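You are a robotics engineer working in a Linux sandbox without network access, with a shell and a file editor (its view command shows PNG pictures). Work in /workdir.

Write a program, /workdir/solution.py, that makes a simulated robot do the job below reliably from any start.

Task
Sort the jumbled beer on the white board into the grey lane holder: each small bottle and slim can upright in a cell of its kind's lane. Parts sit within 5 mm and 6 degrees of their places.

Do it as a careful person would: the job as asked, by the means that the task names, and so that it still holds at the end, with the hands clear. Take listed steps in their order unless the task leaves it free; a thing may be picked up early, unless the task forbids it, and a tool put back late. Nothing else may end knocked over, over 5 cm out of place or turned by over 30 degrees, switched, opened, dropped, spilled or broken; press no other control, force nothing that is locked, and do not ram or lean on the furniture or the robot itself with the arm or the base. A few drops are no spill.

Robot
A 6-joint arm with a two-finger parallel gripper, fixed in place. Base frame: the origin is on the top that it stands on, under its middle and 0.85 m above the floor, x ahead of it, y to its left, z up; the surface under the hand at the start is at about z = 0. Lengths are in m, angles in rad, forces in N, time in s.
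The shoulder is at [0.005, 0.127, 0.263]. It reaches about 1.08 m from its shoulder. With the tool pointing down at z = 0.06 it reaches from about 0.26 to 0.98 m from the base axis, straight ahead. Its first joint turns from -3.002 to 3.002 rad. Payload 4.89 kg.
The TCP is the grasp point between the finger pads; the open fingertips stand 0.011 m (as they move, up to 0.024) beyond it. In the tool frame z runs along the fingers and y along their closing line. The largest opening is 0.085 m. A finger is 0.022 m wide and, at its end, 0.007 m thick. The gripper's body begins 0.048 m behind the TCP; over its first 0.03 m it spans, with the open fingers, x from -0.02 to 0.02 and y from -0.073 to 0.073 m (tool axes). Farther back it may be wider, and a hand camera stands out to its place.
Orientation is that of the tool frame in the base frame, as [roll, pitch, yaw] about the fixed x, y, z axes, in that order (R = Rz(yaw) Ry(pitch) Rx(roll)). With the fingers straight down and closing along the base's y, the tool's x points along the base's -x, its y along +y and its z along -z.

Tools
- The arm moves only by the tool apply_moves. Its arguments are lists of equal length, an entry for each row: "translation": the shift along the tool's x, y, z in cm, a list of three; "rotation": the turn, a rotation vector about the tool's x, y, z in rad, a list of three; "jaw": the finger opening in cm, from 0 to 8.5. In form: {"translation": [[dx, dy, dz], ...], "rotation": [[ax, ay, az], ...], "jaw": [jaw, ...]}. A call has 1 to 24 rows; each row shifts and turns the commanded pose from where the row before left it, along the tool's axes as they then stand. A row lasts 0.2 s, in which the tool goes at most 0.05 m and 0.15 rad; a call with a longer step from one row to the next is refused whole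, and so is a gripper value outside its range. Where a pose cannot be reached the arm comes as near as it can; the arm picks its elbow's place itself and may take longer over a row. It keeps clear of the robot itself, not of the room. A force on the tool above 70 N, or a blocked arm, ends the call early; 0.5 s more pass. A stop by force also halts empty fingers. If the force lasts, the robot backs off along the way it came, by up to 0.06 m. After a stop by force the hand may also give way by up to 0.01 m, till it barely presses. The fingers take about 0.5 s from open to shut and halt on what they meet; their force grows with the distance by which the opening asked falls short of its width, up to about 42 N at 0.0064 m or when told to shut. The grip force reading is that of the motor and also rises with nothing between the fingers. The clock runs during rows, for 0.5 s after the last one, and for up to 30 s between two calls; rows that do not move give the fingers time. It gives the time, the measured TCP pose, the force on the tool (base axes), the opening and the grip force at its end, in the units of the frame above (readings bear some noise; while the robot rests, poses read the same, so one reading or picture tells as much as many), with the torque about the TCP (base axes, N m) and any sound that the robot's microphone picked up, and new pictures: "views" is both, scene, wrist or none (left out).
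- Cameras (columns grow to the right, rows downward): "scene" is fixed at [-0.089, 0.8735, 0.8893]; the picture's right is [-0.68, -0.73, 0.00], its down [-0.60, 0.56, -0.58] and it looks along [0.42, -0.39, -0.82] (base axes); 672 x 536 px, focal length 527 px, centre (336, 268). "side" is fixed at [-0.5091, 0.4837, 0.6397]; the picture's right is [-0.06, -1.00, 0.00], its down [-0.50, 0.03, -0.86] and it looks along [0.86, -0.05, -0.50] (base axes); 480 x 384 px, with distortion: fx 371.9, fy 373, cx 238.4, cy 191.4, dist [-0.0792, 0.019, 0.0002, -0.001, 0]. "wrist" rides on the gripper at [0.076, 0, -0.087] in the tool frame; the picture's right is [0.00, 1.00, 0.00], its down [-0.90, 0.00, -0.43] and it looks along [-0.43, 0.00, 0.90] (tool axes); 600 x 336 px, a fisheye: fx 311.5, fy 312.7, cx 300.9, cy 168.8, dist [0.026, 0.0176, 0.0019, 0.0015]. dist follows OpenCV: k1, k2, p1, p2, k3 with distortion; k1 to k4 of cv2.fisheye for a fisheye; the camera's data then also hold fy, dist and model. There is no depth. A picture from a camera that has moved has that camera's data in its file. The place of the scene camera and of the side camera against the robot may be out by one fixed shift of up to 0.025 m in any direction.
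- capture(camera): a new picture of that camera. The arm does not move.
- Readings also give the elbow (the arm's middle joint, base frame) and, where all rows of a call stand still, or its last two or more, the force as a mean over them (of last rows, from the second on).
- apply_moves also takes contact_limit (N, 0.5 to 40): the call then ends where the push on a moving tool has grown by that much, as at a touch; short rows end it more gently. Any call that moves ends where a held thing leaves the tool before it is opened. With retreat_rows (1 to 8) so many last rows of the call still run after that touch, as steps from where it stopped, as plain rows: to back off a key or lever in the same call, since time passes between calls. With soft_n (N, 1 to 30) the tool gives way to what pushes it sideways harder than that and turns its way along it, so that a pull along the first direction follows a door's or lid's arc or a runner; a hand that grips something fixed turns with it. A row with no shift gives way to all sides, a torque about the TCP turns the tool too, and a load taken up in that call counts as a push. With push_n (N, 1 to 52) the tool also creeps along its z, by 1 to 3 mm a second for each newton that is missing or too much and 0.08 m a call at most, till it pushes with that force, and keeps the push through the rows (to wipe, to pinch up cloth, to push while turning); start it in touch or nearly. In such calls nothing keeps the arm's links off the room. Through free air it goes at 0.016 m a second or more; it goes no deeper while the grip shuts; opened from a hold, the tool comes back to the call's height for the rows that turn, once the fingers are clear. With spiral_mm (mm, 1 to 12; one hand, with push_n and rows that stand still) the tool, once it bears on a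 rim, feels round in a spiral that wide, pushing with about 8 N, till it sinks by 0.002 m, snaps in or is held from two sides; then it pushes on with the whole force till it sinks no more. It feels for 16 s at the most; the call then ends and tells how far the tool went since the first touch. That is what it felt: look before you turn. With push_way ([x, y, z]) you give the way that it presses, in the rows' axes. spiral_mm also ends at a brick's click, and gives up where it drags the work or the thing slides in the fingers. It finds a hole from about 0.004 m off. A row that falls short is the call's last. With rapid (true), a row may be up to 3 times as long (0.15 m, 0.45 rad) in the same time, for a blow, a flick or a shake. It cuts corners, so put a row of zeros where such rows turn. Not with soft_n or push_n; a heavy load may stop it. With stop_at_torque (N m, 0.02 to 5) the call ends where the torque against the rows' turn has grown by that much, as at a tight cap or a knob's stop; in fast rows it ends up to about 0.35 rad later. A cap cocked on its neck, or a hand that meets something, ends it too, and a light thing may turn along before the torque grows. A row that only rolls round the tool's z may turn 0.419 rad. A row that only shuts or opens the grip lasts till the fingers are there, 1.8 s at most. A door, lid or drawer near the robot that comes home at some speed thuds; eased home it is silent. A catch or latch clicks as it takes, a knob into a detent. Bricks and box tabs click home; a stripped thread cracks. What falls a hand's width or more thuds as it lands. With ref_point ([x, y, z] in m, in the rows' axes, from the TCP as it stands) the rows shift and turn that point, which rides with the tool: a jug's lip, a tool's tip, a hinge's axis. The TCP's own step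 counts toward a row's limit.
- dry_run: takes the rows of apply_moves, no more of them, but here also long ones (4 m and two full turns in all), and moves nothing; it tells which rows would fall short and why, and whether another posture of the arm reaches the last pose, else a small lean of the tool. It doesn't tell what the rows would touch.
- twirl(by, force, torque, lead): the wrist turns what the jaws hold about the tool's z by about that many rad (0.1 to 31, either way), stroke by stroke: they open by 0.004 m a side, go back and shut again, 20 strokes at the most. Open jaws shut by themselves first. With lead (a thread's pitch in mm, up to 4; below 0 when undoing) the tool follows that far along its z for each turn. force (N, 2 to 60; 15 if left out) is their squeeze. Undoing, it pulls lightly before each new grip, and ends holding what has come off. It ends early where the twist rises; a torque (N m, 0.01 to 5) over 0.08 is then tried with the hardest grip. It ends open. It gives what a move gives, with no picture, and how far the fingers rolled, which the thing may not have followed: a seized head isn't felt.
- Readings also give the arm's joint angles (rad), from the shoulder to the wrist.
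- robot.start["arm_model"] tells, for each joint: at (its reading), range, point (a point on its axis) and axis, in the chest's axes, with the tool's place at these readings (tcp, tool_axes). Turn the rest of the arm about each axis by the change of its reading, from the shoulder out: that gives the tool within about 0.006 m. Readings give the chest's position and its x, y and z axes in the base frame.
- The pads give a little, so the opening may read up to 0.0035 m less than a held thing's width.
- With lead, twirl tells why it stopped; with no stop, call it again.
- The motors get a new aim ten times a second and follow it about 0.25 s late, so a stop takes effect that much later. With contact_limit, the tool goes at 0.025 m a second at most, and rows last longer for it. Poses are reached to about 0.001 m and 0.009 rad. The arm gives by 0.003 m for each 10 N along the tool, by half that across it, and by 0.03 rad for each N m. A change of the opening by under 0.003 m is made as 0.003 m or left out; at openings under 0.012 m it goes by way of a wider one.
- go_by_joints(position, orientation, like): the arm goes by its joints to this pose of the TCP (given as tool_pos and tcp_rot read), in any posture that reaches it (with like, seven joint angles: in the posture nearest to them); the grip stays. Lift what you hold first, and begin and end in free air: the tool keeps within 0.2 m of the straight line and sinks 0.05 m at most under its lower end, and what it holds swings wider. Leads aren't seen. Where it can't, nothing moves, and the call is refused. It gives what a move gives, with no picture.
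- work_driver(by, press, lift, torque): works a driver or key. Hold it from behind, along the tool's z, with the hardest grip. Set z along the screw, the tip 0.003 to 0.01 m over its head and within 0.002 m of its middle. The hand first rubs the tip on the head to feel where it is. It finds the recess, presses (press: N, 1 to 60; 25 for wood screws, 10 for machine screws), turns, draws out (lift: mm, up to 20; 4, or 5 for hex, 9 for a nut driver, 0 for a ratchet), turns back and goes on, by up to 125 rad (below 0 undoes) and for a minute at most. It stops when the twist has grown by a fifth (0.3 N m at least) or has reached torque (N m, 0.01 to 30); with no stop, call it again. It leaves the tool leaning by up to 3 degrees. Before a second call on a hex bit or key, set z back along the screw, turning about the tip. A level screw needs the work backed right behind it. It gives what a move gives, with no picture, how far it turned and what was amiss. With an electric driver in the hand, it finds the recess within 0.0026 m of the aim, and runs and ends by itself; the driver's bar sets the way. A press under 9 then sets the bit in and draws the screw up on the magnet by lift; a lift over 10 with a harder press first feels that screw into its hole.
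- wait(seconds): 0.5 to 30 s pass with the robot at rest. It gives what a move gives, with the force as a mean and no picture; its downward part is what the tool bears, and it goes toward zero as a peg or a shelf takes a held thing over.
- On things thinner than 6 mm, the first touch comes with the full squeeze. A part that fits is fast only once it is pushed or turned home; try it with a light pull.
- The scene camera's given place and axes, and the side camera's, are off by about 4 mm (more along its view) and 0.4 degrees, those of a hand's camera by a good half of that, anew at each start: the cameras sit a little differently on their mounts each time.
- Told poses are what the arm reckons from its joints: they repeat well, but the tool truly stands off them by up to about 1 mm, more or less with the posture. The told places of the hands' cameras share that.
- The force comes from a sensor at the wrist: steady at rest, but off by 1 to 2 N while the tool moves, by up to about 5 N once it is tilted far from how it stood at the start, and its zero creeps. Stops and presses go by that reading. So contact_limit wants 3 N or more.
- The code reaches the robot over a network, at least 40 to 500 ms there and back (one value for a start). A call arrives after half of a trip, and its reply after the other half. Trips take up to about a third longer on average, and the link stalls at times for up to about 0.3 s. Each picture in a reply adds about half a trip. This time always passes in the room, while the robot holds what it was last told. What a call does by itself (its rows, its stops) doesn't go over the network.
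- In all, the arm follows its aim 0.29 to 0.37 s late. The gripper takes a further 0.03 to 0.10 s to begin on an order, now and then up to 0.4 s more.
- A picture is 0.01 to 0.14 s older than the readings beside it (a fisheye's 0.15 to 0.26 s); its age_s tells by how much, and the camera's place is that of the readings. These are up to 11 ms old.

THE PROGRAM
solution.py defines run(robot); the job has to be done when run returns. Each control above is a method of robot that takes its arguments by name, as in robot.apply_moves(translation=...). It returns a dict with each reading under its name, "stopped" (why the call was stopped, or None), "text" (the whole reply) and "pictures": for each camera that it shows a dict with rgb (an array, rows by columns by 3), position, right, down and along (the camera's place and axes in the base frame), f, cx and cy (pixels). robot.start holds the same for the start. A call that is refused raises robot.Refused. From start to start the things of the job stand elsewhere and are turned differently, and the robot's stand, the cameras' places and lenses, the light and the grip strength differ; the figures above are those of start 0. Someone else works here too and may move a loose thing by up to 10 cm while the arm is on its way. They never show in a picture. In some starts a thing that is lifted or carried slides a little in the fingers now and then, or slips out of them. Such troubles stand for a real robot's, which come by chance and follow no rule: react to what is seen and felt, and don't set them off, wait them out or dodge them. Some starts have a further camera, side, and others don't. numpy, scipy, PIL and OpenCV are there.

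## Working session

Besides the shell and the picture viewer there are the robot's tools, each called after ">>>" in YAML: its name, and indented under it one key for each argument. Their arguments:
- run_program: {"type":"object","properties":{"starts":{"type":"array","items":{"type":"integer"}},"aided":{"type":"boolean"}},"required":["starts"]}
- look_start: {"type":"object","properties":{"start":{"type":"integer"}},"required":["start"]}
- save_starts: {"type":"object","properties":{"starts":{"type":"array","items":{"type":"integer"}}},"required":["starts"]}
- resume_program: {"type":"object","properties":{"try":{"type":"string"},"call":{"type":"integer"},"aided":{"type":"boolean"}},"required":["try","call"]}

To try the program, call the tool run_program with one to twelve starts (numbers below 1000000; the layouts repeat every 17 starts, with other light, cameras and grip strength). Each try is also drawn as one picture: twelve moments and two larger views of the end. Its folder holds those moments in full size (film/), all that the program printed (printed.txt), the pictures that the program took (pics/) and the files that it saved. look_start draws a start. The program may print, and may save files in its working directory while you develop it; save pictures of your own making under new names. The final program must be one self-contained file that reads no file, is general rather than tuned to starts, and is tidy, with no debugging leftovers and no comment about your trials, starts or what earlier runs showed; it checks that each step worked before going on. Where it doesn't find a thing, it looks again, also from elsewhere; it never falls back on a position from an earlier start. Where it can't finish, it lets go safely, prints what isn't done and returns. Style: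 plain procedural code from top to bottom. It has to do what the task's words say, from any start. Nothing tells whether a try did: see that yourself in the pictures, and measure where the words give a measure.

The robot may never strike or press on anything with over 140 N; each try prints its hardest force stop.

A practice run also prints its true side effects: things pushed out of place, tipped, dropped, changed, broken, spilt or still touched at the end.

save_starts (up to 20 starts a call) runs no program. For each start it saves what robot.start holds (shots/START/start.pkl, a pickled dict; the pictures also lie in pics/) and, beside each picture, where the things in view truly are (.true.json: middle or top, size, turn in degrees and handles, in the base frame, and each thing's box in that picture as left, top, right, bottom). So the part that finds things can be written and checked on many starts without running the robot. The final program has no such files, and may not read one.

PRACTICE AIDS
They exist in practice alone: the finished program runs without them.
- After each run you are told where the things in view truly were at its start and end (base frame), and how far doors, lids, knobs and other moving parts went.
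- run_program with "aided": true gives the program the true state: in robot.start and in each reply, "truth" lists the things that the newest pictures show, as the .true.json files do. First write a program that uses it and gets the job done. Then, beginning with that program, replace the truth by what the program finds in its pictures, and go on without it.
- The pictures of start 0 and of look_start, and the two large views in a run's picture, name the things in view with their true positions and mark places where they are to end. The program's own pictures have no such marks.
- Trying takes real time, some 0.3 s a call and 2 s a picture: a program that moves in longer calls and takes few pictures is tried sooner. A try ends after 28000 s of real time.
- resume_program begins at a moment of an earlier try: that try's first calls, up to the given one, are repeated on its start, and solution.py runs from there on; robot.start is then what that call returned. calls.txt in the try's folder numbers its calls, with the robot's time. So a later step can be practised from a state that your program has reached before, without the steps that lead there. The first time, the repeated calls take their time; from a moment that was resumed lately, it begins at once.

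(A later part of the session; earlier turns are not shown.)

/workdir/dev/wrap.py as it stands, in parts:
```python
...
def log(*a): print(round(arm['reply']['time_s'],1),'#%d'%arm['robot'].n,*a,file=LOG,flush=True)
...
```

```bash
cd /workdir; mkdir -p bak && cp -r src bak/src_011; cat > dev/brief.sh <<'E'
for d in "$@"; do echo "== $d"; grep -E "UPSET|SURVEY|NO TRAVEL|DRY|replan|ANEW|gone|STOP|HEARD|ASIDE|LAY| load \[" /workdir/runs/$d/log.txt | sed -e 's/holder \[.*cpu/cpu/' -e 's/; the commanded pose is now the measured one//' | cut -c1-150; echo -n "left: "; grep " feel " /workdir/runs/$d/log.txt | awk '{printf "%s ", $6}'; echo; done
E
bash dev/brief.sh 011_start10 011_start18 011_start19 011_start21 011_start25; grep -B32 "won't go down" runs/011_start29/log.txt | cut -c1-150 | head -60
```

```text
== 011_start10
62.0 #33 SURVEY 16 sorted 0 cpu 19
180.5 #72   load [ 0.  -0.   3.5] w 0.0528 err [ 0.3 -0.5  1.1] tilt 1/0 
192.7 #77 UPSET in check_room a wheat is not where it was [ 0.1965  0.373   0.2171 -0.0046  0.0036  0.006 ] 0.0644
238.3 #107 SURVEY 16 sorted 1 cpu 19
311.4 #128   load [-1.5 -0.9  1.1] w 0.0528 err [ 1.6 -0.5  0.6] tilt 1/0 
397.5 #166   load [-0.3  0.4 -1.7] w 0.0528 err [-0.2  1.2  2.8] tilt 89/90 
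594.3 #250   load [ 0.  -0.   3.7] w 0.0528 err [0.2 0.2 1.4] tilt 0/0 
690.1 #292   load [ 0.  -0.   3.7] w 0.0532 err [-0.1 -0.3 -0.8] tilt 0/0 
989.1 #417   load [-0.6  0.1  0.4] w 0.0528 err [ 0.1 -0.3  1.5] tilt 88/90 
1012.3 #423   load [-2.4  0.4  2.5] w 0.0528 err [2.7 3.5 2.9] tilt 3/2 
1020.1 #426   load [ 0.4 -0.2  2.3] w 0.0528 err [0.8 1.1 0.7] tilt 1/4 
1334.9 #582 SURVEY 16 sorted 16 cpu 16
1334.9 #582      gone bottle [0.2647 0.6385 0.1005] [0. 0. 1.]
left: 0.3 0.7 0.7 0.2 1.4 0.2 -0.1 -0.4 1.2 -0.3 -0.2 0.6 0.7 0.4 0.3 0.0 4.6 0.2 0.1 0.2 0.2 18.9 19.2 19.1 19.0 0.3 
== 011_start18
49.4 #33 SURVEY 16 sorted 0 cpu 17
111.4 #53   load [-1.1 -1.   0.4] w 0.0527 err [ 1.1 -0.5  0.8] tilt 1/0 
429.5 #216   load [ 0.   0.  -2.7] w 0.0527 err [ 0.1 -0.5  2.7] tilt 1/0 
556.0 #282   load [-2.4  0.5  5.1] w 0.053 err [ 0.1 -1.3 -0.2] tilt 2/0 
979.5 #523 SURVEY 16 sorted 16 cpu 19
left: 1.4 0.3 -1.0 -0.0 0.0 0.5 0.5 0.4 2.9 -0.0 0.2 0.4 0.3 0.5 0.1 1.4 -0.1 0.1 0.1 0.2 0.6 0.1 
== 011_start19
50.1 #33 SURVEY 16 sorted 0 cpu 17
116.2 #53   load [-1.5  0.1  1.2] w 0.0528 err [-2.5 -0.7  0.2] tilt 3/0 
152.7 #72   load [0.  0.  3.6] w 0.0528 err [-1.3 -0.2  1.2] tilt 0/0 
228.6 #111   load [ 0.  -0.  16.9] w 0.0528 err [-1.2 -0.8 -1. ] tilt 0/0 
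228.6 #111   ANEW (array([0.2601, 0.3721]), array([-0.,  0., -0.]), np.float64(0.2))
434.4 #217   load [-0.   0.  -2.6] w 0.0528 err [ 0.1 -2.1  2.5] tilt 1/1 
473.7 #239   load [0.9 0.  4.2] w 0.0292 err [-0.6 -1.8  0. ] tilt 1/0 
587.3 #300   load [ 0.5 -1.1  6.9] w 0.0532 err [-0.7 -1.  -6.9] tilt 2/0 
677.7 #343   load [ 0.  -0.   3.8] w 0.0528 err [-1.4 -1.8  1.5] tilt 0/0 
722.5 #368 UPSET in check_room the holder has moved [0.3245 0.3081 0.2167 2.3546 0.0016 0.001 ] 0.0644
762.6 #399 SURVEY 16 sorted 11 cpu 17
866.3 #442   load [-2.3 -0.4  2.3] w 0.0528 err [ 0.4  1.8 -0.4] tilt 4/0 
1068.9 #560 SURVEY 16 sorted 16 cpu 18
left: 1.1 1.9 -0.7 -0.7 -1.7 0.1 -0.1 0.7 2.9 -0.2 0.4 0.3 -6.1 -1.9 2.3 0.4 0.3 1.1 -0.0 -0.1 -0.0 0.8 
== 011_start21
55.8 #33 SURVEY 16 sorted 0 cpu 19
97.4 #46   STOP stopped in row 8: the held thing left the tool
100.4 #46 UPSET in carry stopped in row 8: the held thing left the tool [ 0.4246  0.4862  0.0869  1.4649 -0.0028  0.698 ] 0.0
145.5 #77 SURVEY 16 sorted 0 cpu 19
389.2 #179   load [1.5 0.1 3.5] w 0.053 err [ 1.1  1.1 -0.3] tilt 1/1 
420.8 #195   load [-0.   0.   1.9] w 0.0527 err [-0.5  0.1  1.1] tilt 0/0 
791.7 #368   load [-2.5 -0.  -1.4] w 0.0527 err [ 0.6 -0.5  2.1] tilt 0/0 
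1218.3 #578 SURVEY 16 sorted 15 cpu 16
left: -0.5 0.3 -0.4 0.3 0.4 1.5 0.1 0.2 0.4 0.2 0.4 0.7 0.3 2.6 -0.0 0.4 0.4 0.2 0.1 0.2 -0.0 0.4 
== 011_start25
47.6 #33 SURVEY 16 sorted 0 cpu 18
983.7 #527 SURVEY 16 sorted 16 cpu 19
left: 0.9 0.0 -0.5 -0.0 0.9 0.4 0.3 0.8 -0.1 0.1 0.3 0.3 -0.1 0.4 -0.0 0.2 -1.1 -0.0 0.2 0.5 0.0 0.5 
967.4 #489   took bias [0. 0. 0.] err [-0.9 -2.8  4.6] tilt 12/10 
969.2 #491   load same w 0.0292 err [-1.6 -1.   3.6] tilt 12/11 
977.7 #494   load same w 0.0292 err [-1.4 -8.6  3.5] tilt 1/5 
982.8 #496   feel False left 21.5 [2.3, -2.1, -2.4] [0.13, 0.17, 0.19]
982.8 #497   load same w 0.0292 err [-2.  -7.9  3. ] tilt 0/6 
984.6 #499   load same w 0.0292 err [-1.3 -8.7  2.8] tilt 0/6 
988.2 #501   feel False left 21.6 [3.3, -2.2, -2.8] [0.15, 0.33, 0.3]
988.2 #502   load same w 0.0292 err [-1.3 -7.9  3.1] tilt 0/6 
990.0 #504   load same w 0.0292 err [-0.9 -8.3  3. ] tilt 0/6 
993.5 #506   feel False left 21.4 [2.7, -2.4, -1.9] [0.14, 0.24, 0.24]
993.5 #507   load same w 0.0292 err [-1.7 -8.   2.9] tilt 0/6 
995.4 #509   load same w 0.0292 err [-1.7 -7.   2.7] tilt 0/6 
999.0 #511   feel False left 21.6 [3.2, -2.7, -2.2] [0.1, 0.26, 0.27]
999.0 #512   load same w 0.0292 err [-0.9 -7.2  3.1] tilt 0/6 
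1000.8 #514   load same w 0.0292 err [-1.4 -6.8  3.4] tilt 0/6 
1004.3 #516   feel False left 21.4 [3.1, -2.2, -2.2] [0.14, 0.3, 0.29]
1004.3 #517   load same w 0.0292 err [-1.  -6.7  2.9] tilt 0/5 
1006.1 #519   load same w 0.0292 err [-1.6 -6.6  3.1] tilt 0/5 
1009.6 #521   feel False left 22.0 [3.0, -2.5, -2.0] [0.14, 0.31, 0.28]
1009.6 #522   load same w 0.0292 err [-1.  -6.8  3.5] tilt 0/5 
1011.4 #524   load same w 0.0292 err [-1.1 -6.4  3.1] tilt 0/5 
1015.2 #526   feel False left 21.4 [3.0, -2.2, -2.3] [0.11, 0.29, 0.27]
1015.2 #527   load same w 0.0292 err [-1.2 -6.9  2.9] tilt 0/5 
1017.1 #529   load same w 0.0292 err [-1.9 -6.1  2.9] tilt 0/5 
1020.8 #531   feel False left 22.0 [2.9, -2.6, -2.3] [0.13, 0.28, 0.26]
1020.8 #532   load same w 0.0292 err [-1.4 -6.8  3.5] tilt 0/5 
1022.5 #534   load same w 0.0292 err [-1.4 -5.8  3.3] tilt 0/5 
1026.0 #536   feel False left 22.0 [3.7, -2.3, -2.0] [0.14, 0.37, 0.32]
1026.0 #537   load same w 0.0292 err [-1.3 -5.9  3.5] tilt 0/5 
1027.9 #539   load same w 0.0292 err [-1.3 -6.3  3.5] tilt 0/4 
1031.6 #541   feel False left 21.7 [3.0, -1.8, -1.9] [0.06, 0.26, 0.26]
1031.6 #542   load same w 0.0292 err [-0.9 -5.8  3.2] tilt 0/4 
1033.4 #543 UPSET in set_down the bottle won't go down [ 0.2648  0.6393  0.2194 -1.5752 -0.0027  0.719 ] 0.0292
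--
1033.4 #544   ANEW (array([0.3356, 0.7598]), array([-1.57, -0.  ,  0.72]), np.float64(1.0))
1035.5 #546   load same w 0.0292 err [-1.4 -5.4  2.9] tilt 0/4 
1038.9 #548   load same w 0.0292 err [-0.6 -5.4  3.7] tilt 0/4 
1045.4 #550   feel False left 4.6 [3.3, -2.2, -0.8] [0.0, 0.16, 0.27]
1045.4 #551   load same w 0.0292 err [-1.9 -4.7  3.1] tilt 1/4 
1047.8 #553   load same w 0.0292 err [-0.9 -4.8  3.5] tilt 0/4 
1052.8 #555   feel False left 4.6 [2.4, -1.8, -1.4] [0.15, 0.23, 0.21]
1052.8 #556   load same w 0.0292 err [-1.3 -4.6  3.1] tilt 1/3 
1055.2 #558   load same w 0.0292 err [-1.2 -4.1  3.5] tilt 0/3 
1060.2 #560   feel False left 4.4 [2.3, -1.4, -2.1] [0.15, 0.22, 0.22]
1060.2 #561   load same w 0.0292 err [-0.7 -3.5  2.9] tilt 0/3 
1062.6 #563   load same w 0.0292 err [-0.9 -3.8  3.2] tilt 0/3 
1067.5 #565   feel False left 4.4 [3.2, -1.8, -1.6] [0.19, 0.35, 0.31]
1067.5 #566   load same w 0.0292 err [-0.7 -4.1  2.9] tilt 0/3 
1070.0 #568   load same w 0.0292 err [-1.3 -4.   3.1] tilt 0/3 
1074.9 #570   feel False left 4.6 [3.3, -1.6, -2.4] [0.11, 0.19, 0.26]
1074.9 #571   load same w 0.0292 err [-1.8 -3.4  3.1] tilt 0/3 
1077.3 #573   load same w 0.0292 err [-1.4 -3.1  3.6] tilt 0/3 
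1082.2 #575   feel False left 4.1 [3.3, -1.8, -2.0] [0.2, 0.29, 0.3]
1082.2 #576   load same w 0.0292 err [-1.5 -2.5  3.6] tilt 0/2 
1084.6 #578   load same w 0.0292 err [-1.9 -2.4  3.1] tilt 0/2 
1089.9 #580   feel False left 4.2 [3.3, -2.1, -2.3] [0.18, 0.29, 0.29]
1089.9 #581   load same w 0.0292 err [-1.6 -2.2  3.7] tilt 0/2 
1092.3 #583   load [1.9 0.7 2.2] w 0.0292 err [-0.2 -0.6  2.9] tilt 1/2 
1097.3 #585   feel False left 3.8 [3.6, -1.3, -1.7] [0.09, 0.22, 0.29]
1097.3 #586   load same w 0.0292 err [-1.  -0.4  3.3] tilt 0/1 
```

```bash
cd /workdir && wc -l src/*.py && cat src/a_head.py src/b_geom.py
```

```text
   62 src/a_head.py
  270 src/b_geom.py
  263 src/c_plan.py
  107 src/d1_see.py
   72 src/d2_holder.py
  261 src/d3_items.py
  104 src/e_motion.py
  133 src/f_look.py
  212 src/g_job.py
 1484 total
"""Sorts the small bottles and slim cans on the board into the cells of the lane holder.

A pose is [x, y, z, heading, roll, pitch] of the TCP; zero angles point the fingers straight down.
An item is a dict with its kind, the middle of its foot and the unit vector from foot to top.
"""
import re

import cv2
import numpy as np
from scipy.ndimage import gaussian_filter1d, maximum_filter
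from scipy.optimize import least_squares
from scipy.sparse import coo_matrix
from scipy.sparse.csgraph import dijkstra
from scipy.spatial import cKDTree
from scipy.spatial.transform import Rotation

UP = np.array([0.0, 0.0, 1.0])
OPEN = 0.085

# The things to be sorted.
LENGTH = {"bottle": 0.175, "wheat": 0.134, "lager": 0.134}
RADIUS = {"bottle": 0.0275, "wheat": 0.0265, "lager": 0.0265}
CAP_RADIUS = 0.0145
HULLS = {"bottle": [(0.0275, 0.128), (0.016, 0.175)], "wheat": [(0.0265, 0.134)], "lager": [(0.0265, 0.134)]}

# The holder and the rack, measured from the middle of the holder (x to the back, y to the left).
LANES = {"lager": -0.134, "wheat": 0.0, "bottle": 0.134}
CELLS = [(kind, x, y + side) for kind, y in LANES.items() for x in (-0.064, 0.0, 0.064)
         for side in (-0.0316, 0.0316) if kind != "bottle" or x < 0.03]
BOARD_Z, CELL_Z, DIVIDER_Z, WALL_Z = 0.009, 0.013, 0.019, 0.0316
BOARD = (-0.1265, 0.25, -0.391, 0.386)
HOLDER = (-0.1215, 0.1035, -0.204, 0.204)

# Obstacles: the frame that they stand in and boxes (from and to in x, y and z).
FLOORS = ("rack", np.array([[-0.60, 0.40, -1.20, 0.42, -0.10, 0.0], [*BOARD, -0.10, BOARD_Z]]))
TRAY = ("holder", np.array([
    [*HOLDER, -0.10, 0.022],                         # dividers
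    [-0.1215, -0.091, -0.204, 0.204, -0.10, 0.046],  # label rail
    [0.092, 0.1035, -0.204, 0.204, -0.10, 0.034],    # back wall
    [0.036, 0.1035, 0.06, 0.204, -0.10, 0.034],      # stop of the bottles' lane
    *[[-0.1, 0.1, y - 0.0075, y + 0.0075, -0.10, 0.034] for y in (-0.198, -0.067, 0.067, 0.198)],
]))
RACK = ("rack", np.array([
    [0.2435, 0.2565, -0.391, 0.386, -0.10, 0.03],    # batten
    [0.3735, 1.00, -1.20, 1.00, -0.10, 1.50],        # back wall
    [0.345, 1.00, -1.20, 1.00, 0.39, 0.60],          # beam on the back wall
    [-0.04, 0.40, 0.416, 0.448, 0.134, 0.158],       # cross bar
    [-0.1265, -0.04, 0.409, 0.50, -0.10, 1.50],      # upright
    [-0.28, -0.1265, 0.385, 0.60, -0.10, 0.60],      # goods that hang on it
    [0.04, 0.40, -1.20, -0.436, -0.10, 0.31],        # stock beside the board
    [-0.13, 0.04, -1.20, -0.49, -0.10, 0.18],
]))
STAND = ("base", np.array([[-0.125, 0.155, -0.125, 0.125, -0.10, 0.10], [-0.015, 0.135, -0.075, 0.075, 0.0, 0.34]]))
ALL_ITEMS = ("rack", np.array([[-0.15, 0.37, -0.43, 0.42, 0.0, 0.19]]))
FIXTURES = [FLOORS, TRAY, RACK, STAND]
SHOULDER = np.array([0.06, 0.0, 0.263])

# What is known so far about the room, the arm and the hand camera.
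room = {}
arm = {}


# ---------------------------------------------------------------- geometry

def unit(v):
    return v / (np.linalg.norm(v, axis=-1, keepdims=True) + 1e-12)


def turn_by(angle):
    return Rotation.from_rotvec(angle * UP).as_matrix()


def to_base(points, frame="rack"):
    origin, turn = room[frame]
    return np.asarray(points, float) @ turn.T + origin


def to_local(points, frame="rack"):
    origin, turn = room[frame]
    return (np.asarray(points, float) - origin) @ turn


def within(box, q, margin=0.0):
    x, y = q[..., 0], q[..., 1]
    return (x > box[0] - margin) & (x < box[1] + margin) & (y > box[2] - margin) & (y < box[3] + margin)


def grid(box, step):
    xs, ys = np.arange(box[0], box[1], step), np.arange(box[2], box[3], step)
    return np.stack(np.broadcast_arrays(xs[:, None], ys[None], 0.0), -1)


def floor_under(points):
    return np.where(within(HOLDER, to_local(points, "holder")), CELL_Z, np.where(within(BOARD, to_local(points)), BOARD_Z, 0.0))


def cell_foot(index):
    return to_base([*CELLS[index][1:], CELL_Z], "holder")


def along(item, share):
    return item["foot"] + share * LENGTH[item["kind"]] * item["axis"]


def lean(item):
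    return float(np.arccos(np.clip(item["axis"][2], -1, 1)))


def difference(item, other):
    return max(np.linalg.norm(along(item, end) - along(other, end)) for end in (0.0, 1.0))


def cell_of(item):
    """The cell that the item stands in, or None."""
    for index in range(len(CELLS)):
        off = item["foot"] - cell_foot(index)
        if np.hypot(off[0], off[1]) < 0.0055 and abs(off[2]) < 0.004 and lean(item) < 0.07:
            return index
    return None


def is_sorted(item):
    index = cell_of(item)
    return index is not None and CELLS[index][0] == item["kind"]


def axes_of(pose):
    return Rotation.from_euler("ZXY", pose[..., 3:] + [0, 0, np.pi]).as_matrix()


def pose_of(position, axes, heading=None):
    """The pose for these tool axes; its heading is the one nearest to the given one, or that the wrist can take."""
    pose = np.concatenate([position, Rotation.from_matrix(axes * [-1, 1, -1]).as_euler("ZXY")], -1)
    if heading is None:
        joints = arm_posture(pose)[0]
        heading = joints[..., 0] - joints[..., 5]
    pose[..., 3] += 2 * np.pi * np.round((heading - pose[..., 3]) / (2 * np.pi))
    return pose


def shifted(pose, shift):
    return pose + np.concatenate([shift, np.zeros_like(shift)], -1)


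def arm_posture(pose):
    """Joint angles, how far the arm is stretched (cosine of the elbow's bend) and points along its links."""
    axes = axes_of(pose)
    tool = axes[..., 2]
    wrist = pose[..., :3] - 0.2421 * tool - SHOULDER
    span = np.maximum(np.hypot(wrist[..., 0], wrist[..., 1]), 0.135)
    q1 = np.arctan2(wrist[..., 1], wrist[..., 0]) - np.arcsin(0.134 / span)
    out = np.stack([np.cos(q1), np.sin(q1), 0 * q1], -1)
    side = np.cross(UP, out)
    q5 = np.arccos(np.clip((tool * side).sum(-1), -1, 1))
    swing = np.arctan2(-(tool * out).sum(-1), -tool[..., 2])
    link = np.cos(swing)[..., None] * out - np.sin(swing)[..., None] * UP
    knee = wrist - 0.1 * link
    far, high = (knee * out).sum(-1), knee[..., 2]
    stretch = (far ** 2 + high ** 2 - 0.425 ** 2 - 0.392 ** 2) / (2 * 0.425 * 0.392)
    q3 = np.arccos(np.clip(stretch, -1, 1))
    q2 = np.arctan2(far, high) - np.arctan2(0.392 * np.sin(q3), 0.425 + 0.392 * np.cos(q3))
    q6 = np.arctan2((axes[..., 0] * np.cross(link, tool)).sum(-1), -(axes[..., 0] * link).sum(-1))
    elbow = 0.425 * (np.sin(q2)[..., None] * out + np.cos(q2)[..., None] * UP)
    forearm_end = knee - 0.127 * side
    points = [wrist + 0.04 * tool, wrist, knee + 0.05 * link, knee, knee - 0.06 * side, forearm_end]
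    points += [forearm_end + share * (elbow - forearm_end) for share in (0.17, 0.34, 0.5)]
    return np.stack([q1, q2, q3, q2 + q3 - swing, q5, q6], -1), stretch, np.stack(points, -2) + SHOULDER


def in_reach(poses):
    """Whether the arm takes these poses within its joints' ranges and clear of itself."""
    joints, stretch, _ = arm_posture(poses)
    q1, q2, q3, q4, q5, q6 = joints.T
    least_q2 = np.interp(q1, [0.35, 0.45, 0.55, 0.65, 0.85, 1.2, 1.45, 1.75],
                         [-0.85, -0.70, -0.40, -0.33, -0.27, -0.25, -0.17, -0.04])
    fine = (stretch < 0.9) & (q3 < 2.75) & (q2 > least_q2) & (q4 < 3.85) & (q4 > 0.0) & (np.abs(q5 - np.pi / 2) < 1.1)
    fine &= (np.abs(q6) < 2.98) & (np.abs(q1 - q6 - poses[:, 3]) < 2.0)
    for pose in room["shunned"]:
        fine &= np.abs((poses - pose) / [0.03, 0.03, 0.03, 0.4, 0.2, 0.1]).max(1) > 1
    return fine


def hand_balls(width):
    """Balls (x, y, z, radius in the tool frame) that cover the hand at this opening."""
    half = width / 2
    ahead = np.sqrt(0.0575 ** 2 - (half - 0.0057) ** 2) - 0.044
    finger = [(x, half + 0.004, ahead + z, 0.004) for x in (-0.0075, 0.0075) for z in (0.0075, -0.002, -0.011, -0.02)]
    for side in (-1, 1):
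        finger += [(side * 0.006, half + 0.011, ahead - 0.024, 0.006), (side * 0.006, half + 0.0255, ahead - 0.04, 0.0085),
                   (side * 0.013, half + 0.0075, ahead - 0.0335, 0.007), (side * 0.012, half / 2 + 0.01, ahead / 2 - 0.0555, 0.008)]
    finger += [(0, half + 0.018, -0.06, 0.015), (0, 0.053, -0.08, 0.018), (0, 0.028, -0.068, 0.02), (0, 0.02, -0.095, 0.032)]
    body = [(0, 0, -0.068, 0.02), (0, 0, -0.118, 0.04), (0, 0, -0.145, 0.041), (0, 0, -0.175, 0.043),
            (-0.04, 0, -0.125, 0.02), (0.08, 0, -0.097, 0.028), (0.05, 0, -0.115, 0.022)]
    return np.concatenate([finger, np.array(finger) * [1, -1, 1, 1], body])


def carried(item, pose):
    """The item as seen from the tool at this pose."""
    axes = axes_of(pose)
    return dict(item, foot=(item["foot"] - pose[:3]) @ axes, axis=item["axis"] @ axes)


def placed(load, pose):
    axes = axes_of(pose)
    return dict(load, foot=pose[:3] + axes @ load["foot"], axis=axes @ load["axis"])


def cross_axes(axis):
    first = unit(np.cross(axis, UP if abs(axis[2]) < 0.7 else [0.0, 1.0, 0.0]))
    return first, np.cross(axis, first)


def item_balls(item):
    radius, length = RADIUS[item["kind"]], LENGTH[item["kind"]]
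    first, second = cross_axes(item["axis"])
    rim = [(radius - 0.007) * (np.cos(t) * first + np.sin(t) * second) for t in np.arange(6) * np.pi / 3]
    balls = [(*(item["foot"] + h * item["axis"]), radius) for h in np.linspace(0.026, 0.108, 6)]
    balls += [(*(item["foot"] + 0.007 * item["axis"] + out), 0.007) for out in rim]
    if item["kind"] == "bottle":
        balls += [(*(item["foot"] + h * item["axis"]), 0.016) for h in (0.14, 0.162)]
    else:
        balls += [(*(item["foot"] + (length - 0.007) * item["axis"] + out), 0.007) for out in rim]
    return np.array(balls)


def box_distance(points, obstacles):
    nearest = np.full(points.shape[:-1], 1.0, np.float32)
    for frame, boxes in obstacles:
        local = np.ascontiguousarray(np.moveaxis(to_local(points, frame), -1, 0), np.float32)
        for box in boxes.astype(np.float32):
            x, y, z = (np.maximum(box[2 * i] - local[i], local[i] - box[2 * i + 1]) for i in range(3))
            outside = np.sqrt(np.maximum(x, 0) ** 2 + np.maximum(y, 0) ** 2 + np.maximum(z, 0) ** 2)
            nearest = np.minimum(nearest, outside + np.minimum(np.maximum(np.maximum(x, y), z), 0))
    return nearest


def item_distance(points, item):
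    offset = points - item["foot"].astype(np.float32)
    height = offset @ item["axis"].astype(np.float32)
    out = np.sqrt(np.maximum(np.einsum("...i,...i", offset, offset) - height ** 2, 0))
    nearest = 1.0
    for radius, top in HULLS[item["kind"]]:
        a, b = out - radius, np.maximum(-height, height - top)
        nearest = np.minimum(nearest, np.hypot(np.maximum(a, 0), np.maximum(b, 0)) + np.minimum(np.maximum(a, b), 0))
    return nearest


def clearance(poses, balls, items, obstacles=FIXTURES):
    """For each pose the least distance of the balls and the arm from the items and the obstacles; -1 where out of reach."""
    least = np.full(len(poses), -1.0)
    fine = in_reach(poses)
    if fine.any():
        poses = poses[fine]
        links = arm_posture(poses)[2]
        centres = poses[:, None, :3] + balls[:, :3] @ axes_of(poses).transpose(0, 2, 1)
        centres = np.concatenate([centres, links], 1).astype(np.float32)
        gap = box_distance(centres, obstacles)
        for item in items:
            near = np.linalg.norm(centres - along(item, 0.5).astype(np.float32), axis=-1) < 0.18
            gap[near] = np.minimum(gap[near], item_distance(centres[near], item))
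        least[fine] = (gap - np.append(balls[:, 3], np.full(links.shape[1], 0.05))).min(1)
    return least


def line(start, end, step=0.012):
    count = int(max(np.linalg.norm((end - start)[:3]) / step, np.linalg.norm((end - start)[3:]) / (6 * step))) + 2
    return np.linspace(start, end, count)


def lowest(poses, balls):
    return poses[:, 2] + (axes_of(poses)[:, 2] @ balls[:, :3].T - balls[:, 3]).min(1)


def find_route(start, goal, balls, items, levels, toll, obstacles=FIXTURES):
    """Corner poses of a free way from start to goal with the lowest ball at the levels, or None. Height costs a toll."""
    spots = to_base(grid((-0.36, 0.36, -0.39, 0.40), 0.03)).reshape(-1, 3)[:, :2]
    detour = np.linalg.norm(spots - start[:2], axis=1) + np.linalg.norm(spots - goal[:2], axis=1)
    spots = np.concatenate([[start[:2], goal[:2]], spots[detour < np.linalg.norm(goal[:2] - start[:2]) + 0.3]])
    behind, ahead = np.linalg.norm(spots - start[:2], axis=1), np.linalg.norm(spots - goal[:2], axis=1)
    share = np.append([0, 1], behind[2:] / (behind[2:] + ahead[2:] + 1e-9))
    flat = np.column_stack([spots, 0 * share, start[3:] + share[:, None] * (goal - start)[3:]])
    flat[:, 2] -= lowest(flat, balls)
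    nodes = np.concatenate([shifted(flat, level * UP) for level in levels] + [[start, goal]])
    first, last = len(nodes) - 2, len(nodes) - 1

    def effort(poses, gaps):
        aloft = np.maximum(lowest(poses, balls) - levels[0], 0)
        return 1 + toll * aloft + 150 * np.maximum(0.03 - gaps, 0) + 2 * ~within((-0.1, 0.33, -0.36, 0.33), to_local(poses[:, :3]))

    def spread(a, b):
        return np.linalg.norm((a - b)[..., :3], axis=-1) + 0.02 * np.linalg.norm((a - b)[..., 3:], axis=-1) + 1e-4

    gaps = clearance(nodes, balls, items, obstacles)
    index = np.arange(len(nodes))
    column = (index % len(flat) < 2) | (index >= first)
    usable = (gaps > np.where(column, min(0.004, gaps[first] - 0.001, gaps[last] - 0.001), 0.014)) & (gaps > -1)
    places = np.column_stack([nodes[:first, :2], index[:first] // len(flat) * 0.03])
    pairs = cKDTree(places).query_pairs(0.044, output_type="ndarray")
    ends = [(first + end, level * len(flat) + end) for end in (0, 1) for level in range(len(levels))]
    pairs = np.concatenate([pairs, ends, [(first, last)]])
    pairs = pairs[usable[pairs].all(1)]
    rate = effort(nodes, gaps)
    costs = spread(nodes[pairs[:, 0]], nodes[pairs[:, 1]]) * rate[pairs].mean(1)
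    costs[pairs.min(1) >= first] *= 3
    for _ in range(60):
        graph = coo_matrix((costs, pairs.T), (len(nodes),) * 2)
        total, before = dijkstra(graph, directed=False, indices=first, return_predecessors=True)
        if not np.isfinite(total[last]):
            return None
        chain = [last]
        while chain[0] != first:
            chain.insert(0, before[chain[0]])
        corners, at = [start], 0
        while at < len(chain) - 1:
            for to in range(len(chain) - 1, at, -1):
                poses = line(nodes[chain[at]], nodes[chain[to]])
                seen = clearance(poses, balls, items, obstacles)
                cost = spread(poses[0], poses[-1]) * effort(poses, seen).mean()
                if (seen.min() > min(0.02, gaps[chain[at:to + 1]].min() - 0.002)
                        and (to == at + 1 or cost < total[chain[to]] - total[chain[at]] + 0.03)):
                    break
            else:
                break
            corners.append(nodes[chain[to]])
            at = to
        if at == len(chain) - 1:
            return corners
        keep = ~np.isin(pairs, chain[at:at + 2]).all(1)
        pairs, costs = pairs[keep], costs[keep]
    return None
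```

```bash
cd /workdir && cat src/c_plan.py src/e_motion.py
```

```text
# ---------------------------------------------------------------- planning

HEADINGS = np.arange(24) * np.pi / 12
CARRY_LEVELS = (0.057, 0.09, 0.128, 0.168, 0.21)
TRAVEL_LEVELS = (0.225, 0.27, 0.33)
RELEASE = 0.011
MOST_TRIES = 8


def raised(poses, balls, level):
    return shifted(poses, np.maximum(level - lowest(poses, balls), 0)[:, None] * UP)


def backed_off(poses, back, rise):
    """The poses after a retreat by rise: the first part along back, the rest straight up."""
    return shifted(poses, min(rise, 0.1) * back + max(rise - 0.1, 0) * UP)


def shaft_clearance(poses, back, width, items):
    """The clearance of the empty hand at these poses and on its way back from them to over all items."""
    balls = hand_balls(width)
    gaps = clearance(poses, balls, items)
    for rise in (0.012, 0.025, 0.045, 0.07, 0.1, 0.135, 0.17, 0.2):
        higher = backed_off(poses, back, rise)
        rows = (gaps > 0) & (higher[:, 2] < 0.265)
        if rows.any():
            gaps[rows] = np.minimum(gaps[rows], clearance(higher[rows], balls, items))
    return gaps


def tightness(gaps):
    return np.where(gaps > 0.003, 400 * np.maximum(0.01 - gaps, 0) + 20 * np.maximum(0.03 - gaps, 0), np.inf)


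def grasp_pose(item, grasp, heading=None):
    """The tool pose of a grasp, which gives a line to close along, a pitch against the item's axis and a height on it."""
    across = unit(grasp["across"] - (grasp["across"] @ item["axis"]) * item["axis"])
    frame = np.column_stack([np.cross(across, item["axis"]), across, item["axis"]])
    point = item["foot"] + grasp["height"] * item["axis"] + grasp["shallow"] * grasp["back"]
    return pose_of(point, frame @ Rotation.from_euler("y", np.pi + grasp["pitch"]).as_matrix(), heading)


def top_grasps(item):
    bottle, grasps = item["kind"] == "bottle", []
    width = 2 * (CAP_RADIUS if bottle else RADIUS[item["kind"]])
    for heading in HEADINGS:
        for pitch in (0, -0.1, 0.1, -0.2, 0.2, -0.35, 0.35, -0.5, 0.5, -0.7, 0.7):
            for depth in (0.004, -0.005) if bottle else (0.011 + 0.008 * abs(pitch),):
                grasps.append(dict(across=np.array([-np.sin(heading), np.cos(heading), 0]), back=UP, pitch=pitch, shallow=0.0,
                                   height=LENGTH[item["kind"]] - depth, width=width, opening=width + (0.026 if bottle else 0.02),
                                   cost=4 * abs(pitch) + 1.5 * (depth < 0)))
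    return grasps


def side_grasps(item):
    width, grasps = 2 * RADIUS[item["kind"]], []
    for roll in (0, -0.2, 0.2, -0.35, 0.35):
        level = unit(np.cross(UP, item["axis"]))
        across = np.cos(roll) * level + np.sin(roll) * np.cross(item["axis"], level)
        for side in (-1, 1):
            for slant in (0.7, 0.5, 0.3, 0.1, -0.1):
                for height in (0.075,) if item["kind"] == "bottle" else (0.1, 0.08, 0.06):
                    for room_left in (0.024, 0.013):
                        grasps.append(dict(across=side * across, back=np.cross(item["axis"], across), pitch=side * (slant - np.pi / 2),
                                           shallow=0.005 + 0.022 * abs(roll), height=height, width=width, opening=width + room_left,
                                           cost=abs(slant - 0.5) + 12 * abs(height - 0.08) + 3 * abs(roll) + (room_left < 0.02)))
    return grasps


def find_grasps(item, others):
    """The ways to take hold of the item that leave room for the hand, cheapest first."""
    lying = lean(item) > 0.8
    grasps = side_grasps(item) if lying else top_grasps(item)
    poses = np.array([grasp_pose(item, grasp) for grasp in grasps])
    costs, openings, backs = (np.array([grasp[key] for grasp in grasps], float) for key in ("cost", "opening", "back"))
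    for pose in item["tried"]:
        costs += 6 * (np.abs((poses - pose) / [0.03, 0.03, 0.03, 0.4, 0.15, 0.3]).max(1) < 1)
    for opening in set(openings):
        rows = openings == opening
        costs[rows] += tightness(shaft_clearance(poses[rows], backs[rows], opening, others + [item] * lying))
    return [dict(grasps[i], pose=poses[i], cost=costs[i]) for i in np.argsort(costs) if np.isfinite(costs[i])]


def free_cells(kind, others):
    """The empty cells of a lane as (cost, foot); cheap are those that leave the other cells and lying items in reach."""
    cells = []
    for index, (lane, x, y) in enumerate(CELLS):
        foot = cell_foot(index)
        probe = (foot + np.outer([0.01, 0.05, 0.09, 0.13], UP)).astype(np.float32)
        if lane == kind and all(item_distance(probe, other).min() > RADIUS[kind] + 0.002 for other in others):
            hinders = sum(max(0, 0.1 - np.linalg.norm((along(other, 1.5) - foot)[:2])) for other in others if lean(other) > 0.8)
            cells.append((40 * x + 25 * abs(y) + 60 * hinders, foot))
    return [(cost - min(cost for cost, _ in cells), foot) for cost, foot in cells]


def free_spots(item, others):
    """Roomy places on the board where an item can stand for a while, as (cost, foot)."""
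    local = grid((BOARD[0] + 0.05, BOARD[1] - 0.05, BOARD[2] + 0.06, BOARD[3] - 0.05), 0.015).reshape(-1, 3) + BOARD_Z * UP
    feet = to_base(local)
    gaps = box_distance(feet, [TRAY, RACK, STAND])
    for other in others:
        gaps = np.minimum(gaps, item_distance((feet + 0.03 * UP).astype(np.float32), other))
    costs = 40 * np.maximum(0.07 - gaps, 0) + 5 * np.linalg.norm(feet - along(item, 0.5), axis=1) + 10 * (local[:, 0] - 0.17) ** 2
    costs[(gaps < 0.045) | ~in_reach(np.column_stack([feet + 0.25 * UP, 0 * feet]))] = np.inf
    spots = []
    while len(spots) < 12 and np.isfinite(costs.min()):
        best = costs.argmin()
        spots.append((costs[best], feet[best]))
        costs[np.linalg.norm(feet - feet[best], axis=1) < 0.06] = np.inf
    return spots


def setting_pose(load, foot, heading):
    """The tool pose with this heading at which the load stands upright on foot."""
    pose = np.zeros(np.shape(heading) + (6,))
    pose[..., 3], pose[..., 4], pose[..., 5] = heading, np.arcsin(load["axis"][1]), np.arctan2(load["axis"][0], -load["axis"][2])
    pose[..., :3] = foot - axes_of(pose) @ load["foot"]
    return pose


def find_settings(load, width, places, others):
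    """The ways to stand the load on one of the places that leave room for the hand."""
    headings = np.arange(-12, 24) * np.pi / 12 + np.arctan2(*room["holder"][1][1::-1, 0])
    poses = np.concatenate([setting_pose(load, foot, headings) for _, foot in places])
    costs = np.repeat([cost for cost, _ in places], len(headings))
    costs = costs + tightness(shaft_clearance(poses, UP, width + RELEASE, others))
    return [dict(pose=poses[i], foot=places[i // len(headings)][1], cost=costs[i]) for i in np.nonzero(np.isfinite(costs))[0]]


def find_layings(load, grasp, places, others):
    """The ways to lay a lying load down again on one of the places, so that it is easy to stand up from there."""
    item, ways = placed(load, grasp["pose"]), []
    for cost, foot in places:
        for turn in np.arange(-11, 12) * np.pi / 12:
            pose = grasp["pose"] + [0, 0, 0, turn, 0, 0]
            pose[:3] += foot + RADIUS[item["kind"]] * UP - along(placed(load, pose), 0.5)
            axis = axes_of(pose) @ load["axis"]
            retake = pose_of(foot + 0.033 * UP, axes_of(np.array([0, 0, 0, np.arctan2(axis[1], axis[0]), 0, 0.6])))
            ways.append(dict(pose=pose, retake=retake, foot=placed(load, pose)["foot"], cost=cost))
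    poses, retakes = (np.array([way[key] for way in ways]) for key in ("pose", "retake"))
    costs = tightness(clearance(poses, item_balls(load), others, [TRAY, RACK, STAND]))
    costs += tightness(shaft_clearance(poses, UP, grasp["width"] + RELEASE, others)) + tightness(shaft_clearance(retakes, UP, 0.077, others))
    return [dict(way, cost=way["cost"] + cost) for way, cost in zip(ways, costs) if np.isfinite(cost)]


def find_carry(start, goal, load, width, others):
    """Corner poses from where the load rests to just over the goal, or None."""
    balls = np.concatenate([hand_balls(width), item_balls(load)])
    clear = shifted(start, 0.012 * UP)
    ways, in_holder = [], within(HOLDER, to_local(along(placed(load, start), 0.3), "holder"))
    for aside in [np.zeros(3)] + [0.03 * np.array([np.cos(t), np.sin(t), 0]) for t in HEADINGS[::3]]:
        lifted = raised(shifted(clear, aside)[None], balls, CARRY_LEVELS[0] + 0.03 * aside.any())[0]
        way = [clear, shifted(clear, aside), lifted] if aside.any() else [lifted]
        gaps = clearance(np.concatenate([line(a, b) for a, b in zip([clear] + way, way)]), balls, others, [TRAY, RACK, STAND])
        ways.append((min(gaps.min(), 0.005) + 0.3 * min(gaps.mean(), 0.015) - 0.001 * aside.any(), way))
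        if gaps.min() > 0.005 or in_holder:
            break
    way = max(ways, key=lambda entry: entry[0])[1]
    route = find_route(way[-1], raised(goal[None], balls, CARRY_LEVELS[0])[0], balls, others, CARRY_LEVELS, 70)
    return route and way + route[1:]


def plan_move(item, grasps, places, others, worst, lay=False):
    """The cheapest way found to bring the item to one of the places; None if there is none within the worst cost."""
    options, settings, counts = [], {}, {}
    for grasp in grasps if places else []:
        key = (round(grasp["pitch"], 2), grasp["height"], lay and id(grasp))
        counts[key] = counts.get(key, 0) + 1
        if grasp["cost"] < worst and counts[key] <= 3 and (key in settings or len(settings) < 10):
            load = carried(item, grasp["pose"])
            if key not in settings:
                settings[key] = find_layings(load, grasp, places, others) if lay else find_settings(load, grasp["width"], places, others)
            options += [(grasp["cost"] + setting["cost"] + 0.15 * abs(setting["pose"][3] - grasp["pose"][3]), grasp, setting, load)
                        for setting in settings[key]]
    failed = []
    for cost, grasp, setting, load in sorted(options, key=lambda option: option[0]):
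        both = np.append(grasp["pose"], setting["pose"])
        if cost > worst or len(failed) >= 5:
            break
        if all(np.abs((both - other) / np.tile([0.05, 0.05, 0.05, 0.9, 0.3, 0.3], 2)).max() > 1 for other in failed):
            if not lay:
                setting = dict(setting, pose=setting_pose(load, setting["foot"], setting["pose"][3]))
            carry = find_carry(grasp["pose"], setting["pose"], load, grasp["width"], others)
            cost += 50 * max(lowest(np.array(carry), item_balls(load)).max() - 0.075, 0) if carry else np.inf
            if cost <= worst:
                return dict(item=item, grasp=grasp, setting=setting, carry=carry, cost=cost, lay=lay)
            failed.append(both)
    return None


def all_but(*left_out):
    return [item for item in room["items"] if not any(item is other for other in left_out)]


def plan_sorting(loose):
    """A plan for the item that is best dealt with next: into a cell, or first upright onto a free spot. Else None."""
    lying = [along(item, 1.0) for item in loose if lean(item) > 0.8]

    def urgency(item):
        hinders = min([np.linalg.norm(along(item, 0.5) - top) for top in lying], default=0)
        return len(item["tried"]) // 2, not item.get("stood"), lean(item) < 0.8, hinders

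    grasps = {}
    for worst in (4, 6, 9, 40):
        for item in sorted(loose, key=urgency):
            others = all_but(item)
            if id(item) not in grasps:
                grasps[id(item)] = find_grasps(item, others)
            standing = lean(item) < 0.8
            plan = standing and plan_move(item, grasps[id(item)], free_cells(item["kind"], others), others, worst)
            if not plan and (lean(item) > 0.07 or worst > 4 and not item.get("stood")):
                plan = plan_move(item, grasps[id(item)], free_spots(item, others), others, worst)
            if not plan and worst > 9 and not standing:
                plan = plan_move(item, grasps[id(item)], free_spots(item, others), others, worst, lay=True)
            if plan:
                return plan
    return None


def plan_clearing(stuck):
    """A plan that sets aside one of the standing items which leave the hand no room at a stuck one. Else None."""
    for item in stuck:
        near = sorted(all_but(item), key=lambda other: item_distance(np.array([along(other, 0.5), along(other, 0.9)]), item).min())
        blockers = [other for other in near if lean(other) < 0.8 and len(other["tried"]) < MOST_TRIES][:8]
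        for other in blockers[::-1]:
            fewer = [blocker for blocker in blockers if blocker is not other]
            if any(grasp["cost"] < 6 for grasp in find_grasps(item, all_but(item, *fewer))):
                blockers = fewer
        for blocker in blockers if find_grasps(item, all_but(item, *blockers)) else []:
            others = all_but(blocker)
            spots = [(cost, foot) for cost, foot in free_spots(blocker, others) if np.linalg.norm(foot - along(item, 0.5)) > 0.15]
            plan = plan_move(blocker, find_grasps(blocker, others), spots, others, 40)
            if plan:
                return dict(plan, aside=True)
    return None


def plan_next():
    """The next move: first for what lies or leans in the holder, last for what was set aside. None if there is none."""
    loose = [item for item in room["items"] if not is_sorted(item) and len(item["tried"]) < MOST_TRIES]
    strays = [item for item in loose if within(HOLDER, to_local(along(item, 0.5), "holder"), 0.02)]
    for group in (strays, [item for item in loose if not item.get("aside")]):
        plan = plan_sorting(group) or plan_clearing(group)
        if plan:
            return plan
    return plan_sorting([item for item in loose if item.get("aside")])


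def find_travel(start, goal):
    """Corner poses that take the empty hand over all items to the goal, if need be with its fingers straight down between."""
    balls, middle = hand_balls(OPEN), to_base([0.12, 0.0, 0.33])
    plumb = [np.array([*pose[:2], max(pose[2], 0.28), pose[3], 0, 0]) for pose in (start, goal)]
    central = [np.array([*middle, *pose[3:]]) for pose in (start, goal)]
    for stops in ([], plumb[:1], plumb[1:], plumb, central, [central[0], np.array([*middle, 0.8, 0, 0]), central[1]]):
        route = [start]
        for stop in stops + [goal]:
            leg = route and find_route(route[-1], stop, balls, [], TRAVEL_LEVELS, 0, [ALL_ITEMS, RACK, STAND])
            route = leg and route + leg[1:]
        if route:
            return route[1:]
    return None


# ---------------------------------------------------------------- moving

class Upset(Exception):
    """A step did not go as planned; the room has to be looked at again."""


def read(reply):
    heading = reply["joint angles"][0] - reply["joint angles"][6]
    arm["pose"] = pose_of(np.array(reply["tool_pos"], float), Rotation.from_euler("xyz", reply["tcp_rot"]).as_matrix(), heading)
    arm["reply"] = reply
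    return reply


def rows_for(poses, jaw):
    poses = np.concatenate([[arm["aim"]], poses])
    axes = axes_of(poses)
    shifts = np.einsum("nji,nj->ni", axes[:-1], np.diff(poses[:, :3], axis=0))
    turns = Rotation.from_matrix(axes[:-1].transpose(0, 2, 1) @ axes[1:]).as_rotvec()
    return dict(translation=(100 * shifts).tolist(), rotation=turns.tolist(), jaw=[100 * jaw] * len(shifts))


def send(poses, **options):
    """Takes the tool through these poses, a row each. True if it got to the last; else the aim is where it stopped."""
    for first in range(0, len(poses), 24):
        part = np.array(poses[first:first + 24])
        reply = read(arm["robot"].apply_moves(**rows_for(part, arm["jaw"]), **options))
        off = arm["pose"] - part[-1]
        if reply["stopped"] or np.abs(off / [0.008, 0.008, 0.008, 0.06, 0.06, 0.06]).max() > 1:
            arm["aim"] = arm["pose"].copy()
            return False
        arm["aim"] = part[-1] + 0.25 * off * (np.abs(reply["ft_force"]).max() < 12)
    return True


def eased(start, end, step):
    """Row poses from start to end that set off and arrive gently."""
    change = end - start
    count = int(np.ceil(1.5 * max(np.linalg.norm(change[:3]) / step, np.abs(change[3:]).sum() / min(4.5 * step, 0.14)))) + 1
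    share = np.arange(1, count + 1) / count
    return list(start + (share ** 2 * (3 - 2 * share))[:, None] * change)


def follow(corners, step):
    """Goes through the corner poses in free air."""
    corners = list(corners)
    while corners:
        poses = []
        while corners:
            start = poses[-1] if poses else arm["aim"]
            piece = eased(start, corners[0], step) + [corners[0]]
            if len(piece) > 24:
                corners.insert(0, (start + corners[0]) / 2)
            elif len(poses) + len(piece) > 24:
                break
            else:
                poses += piece
                corners.pop(0)
        if not send(poses):
            if not arm["reply"]["stopped"]:
                room["shunned"].append(poses[-1])
            raise Upset(arm["reply"]["stopped"] or "the arm fell short of a pose")


def feel_to(goal, step, force):
    """Goes straight to the goal; False if it touches something before."""
    return send(line(arm["aim"], goal, step)[1:], contact_limit=force)


def set_jaw(width):
    """Moves the fingers and gives the opening that they end at."""
    arm["jaw"] = min(width, OPEN)
    send([arm["aim"]] * 4)
    return arm["reply"]["gripper_width"]


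def confirm(corners):
    """Asks the robot whether it can go through the corner poses, and remembers a pose that it can't take."""
    poses = []
    for corner in corners:
        start = poses[-1] if poses else arm["aim"]
        poses += list(np.linspace(start, corner, 2 + int(np.linalg.norm((corner - start) * [4, 4, 4, 1, 1, 1]))))[1:]
    try:
        text = arm["robot"].dry_run(**rows_for(poses[:24], arm["jaw"]))["text"]
    except arm["robot"].Refused:
        return True
    short = re.search(r"fall short: rows? (\d+)", text)
    if short:
        room["shunned"].append(poses[int(short.group(1)) - 1])
    return not short


def travel(goal):
    """Takes the empty hand to the goal, over all items. False if there is no way."""
    for _ in range(3):
        route = find_travel(arm["aim"], goal)
        if not route:
            break
        if confirm(route):
            arm["jaw"] = OPEN
            follow(route, 0.045)
            return True
    return False
```

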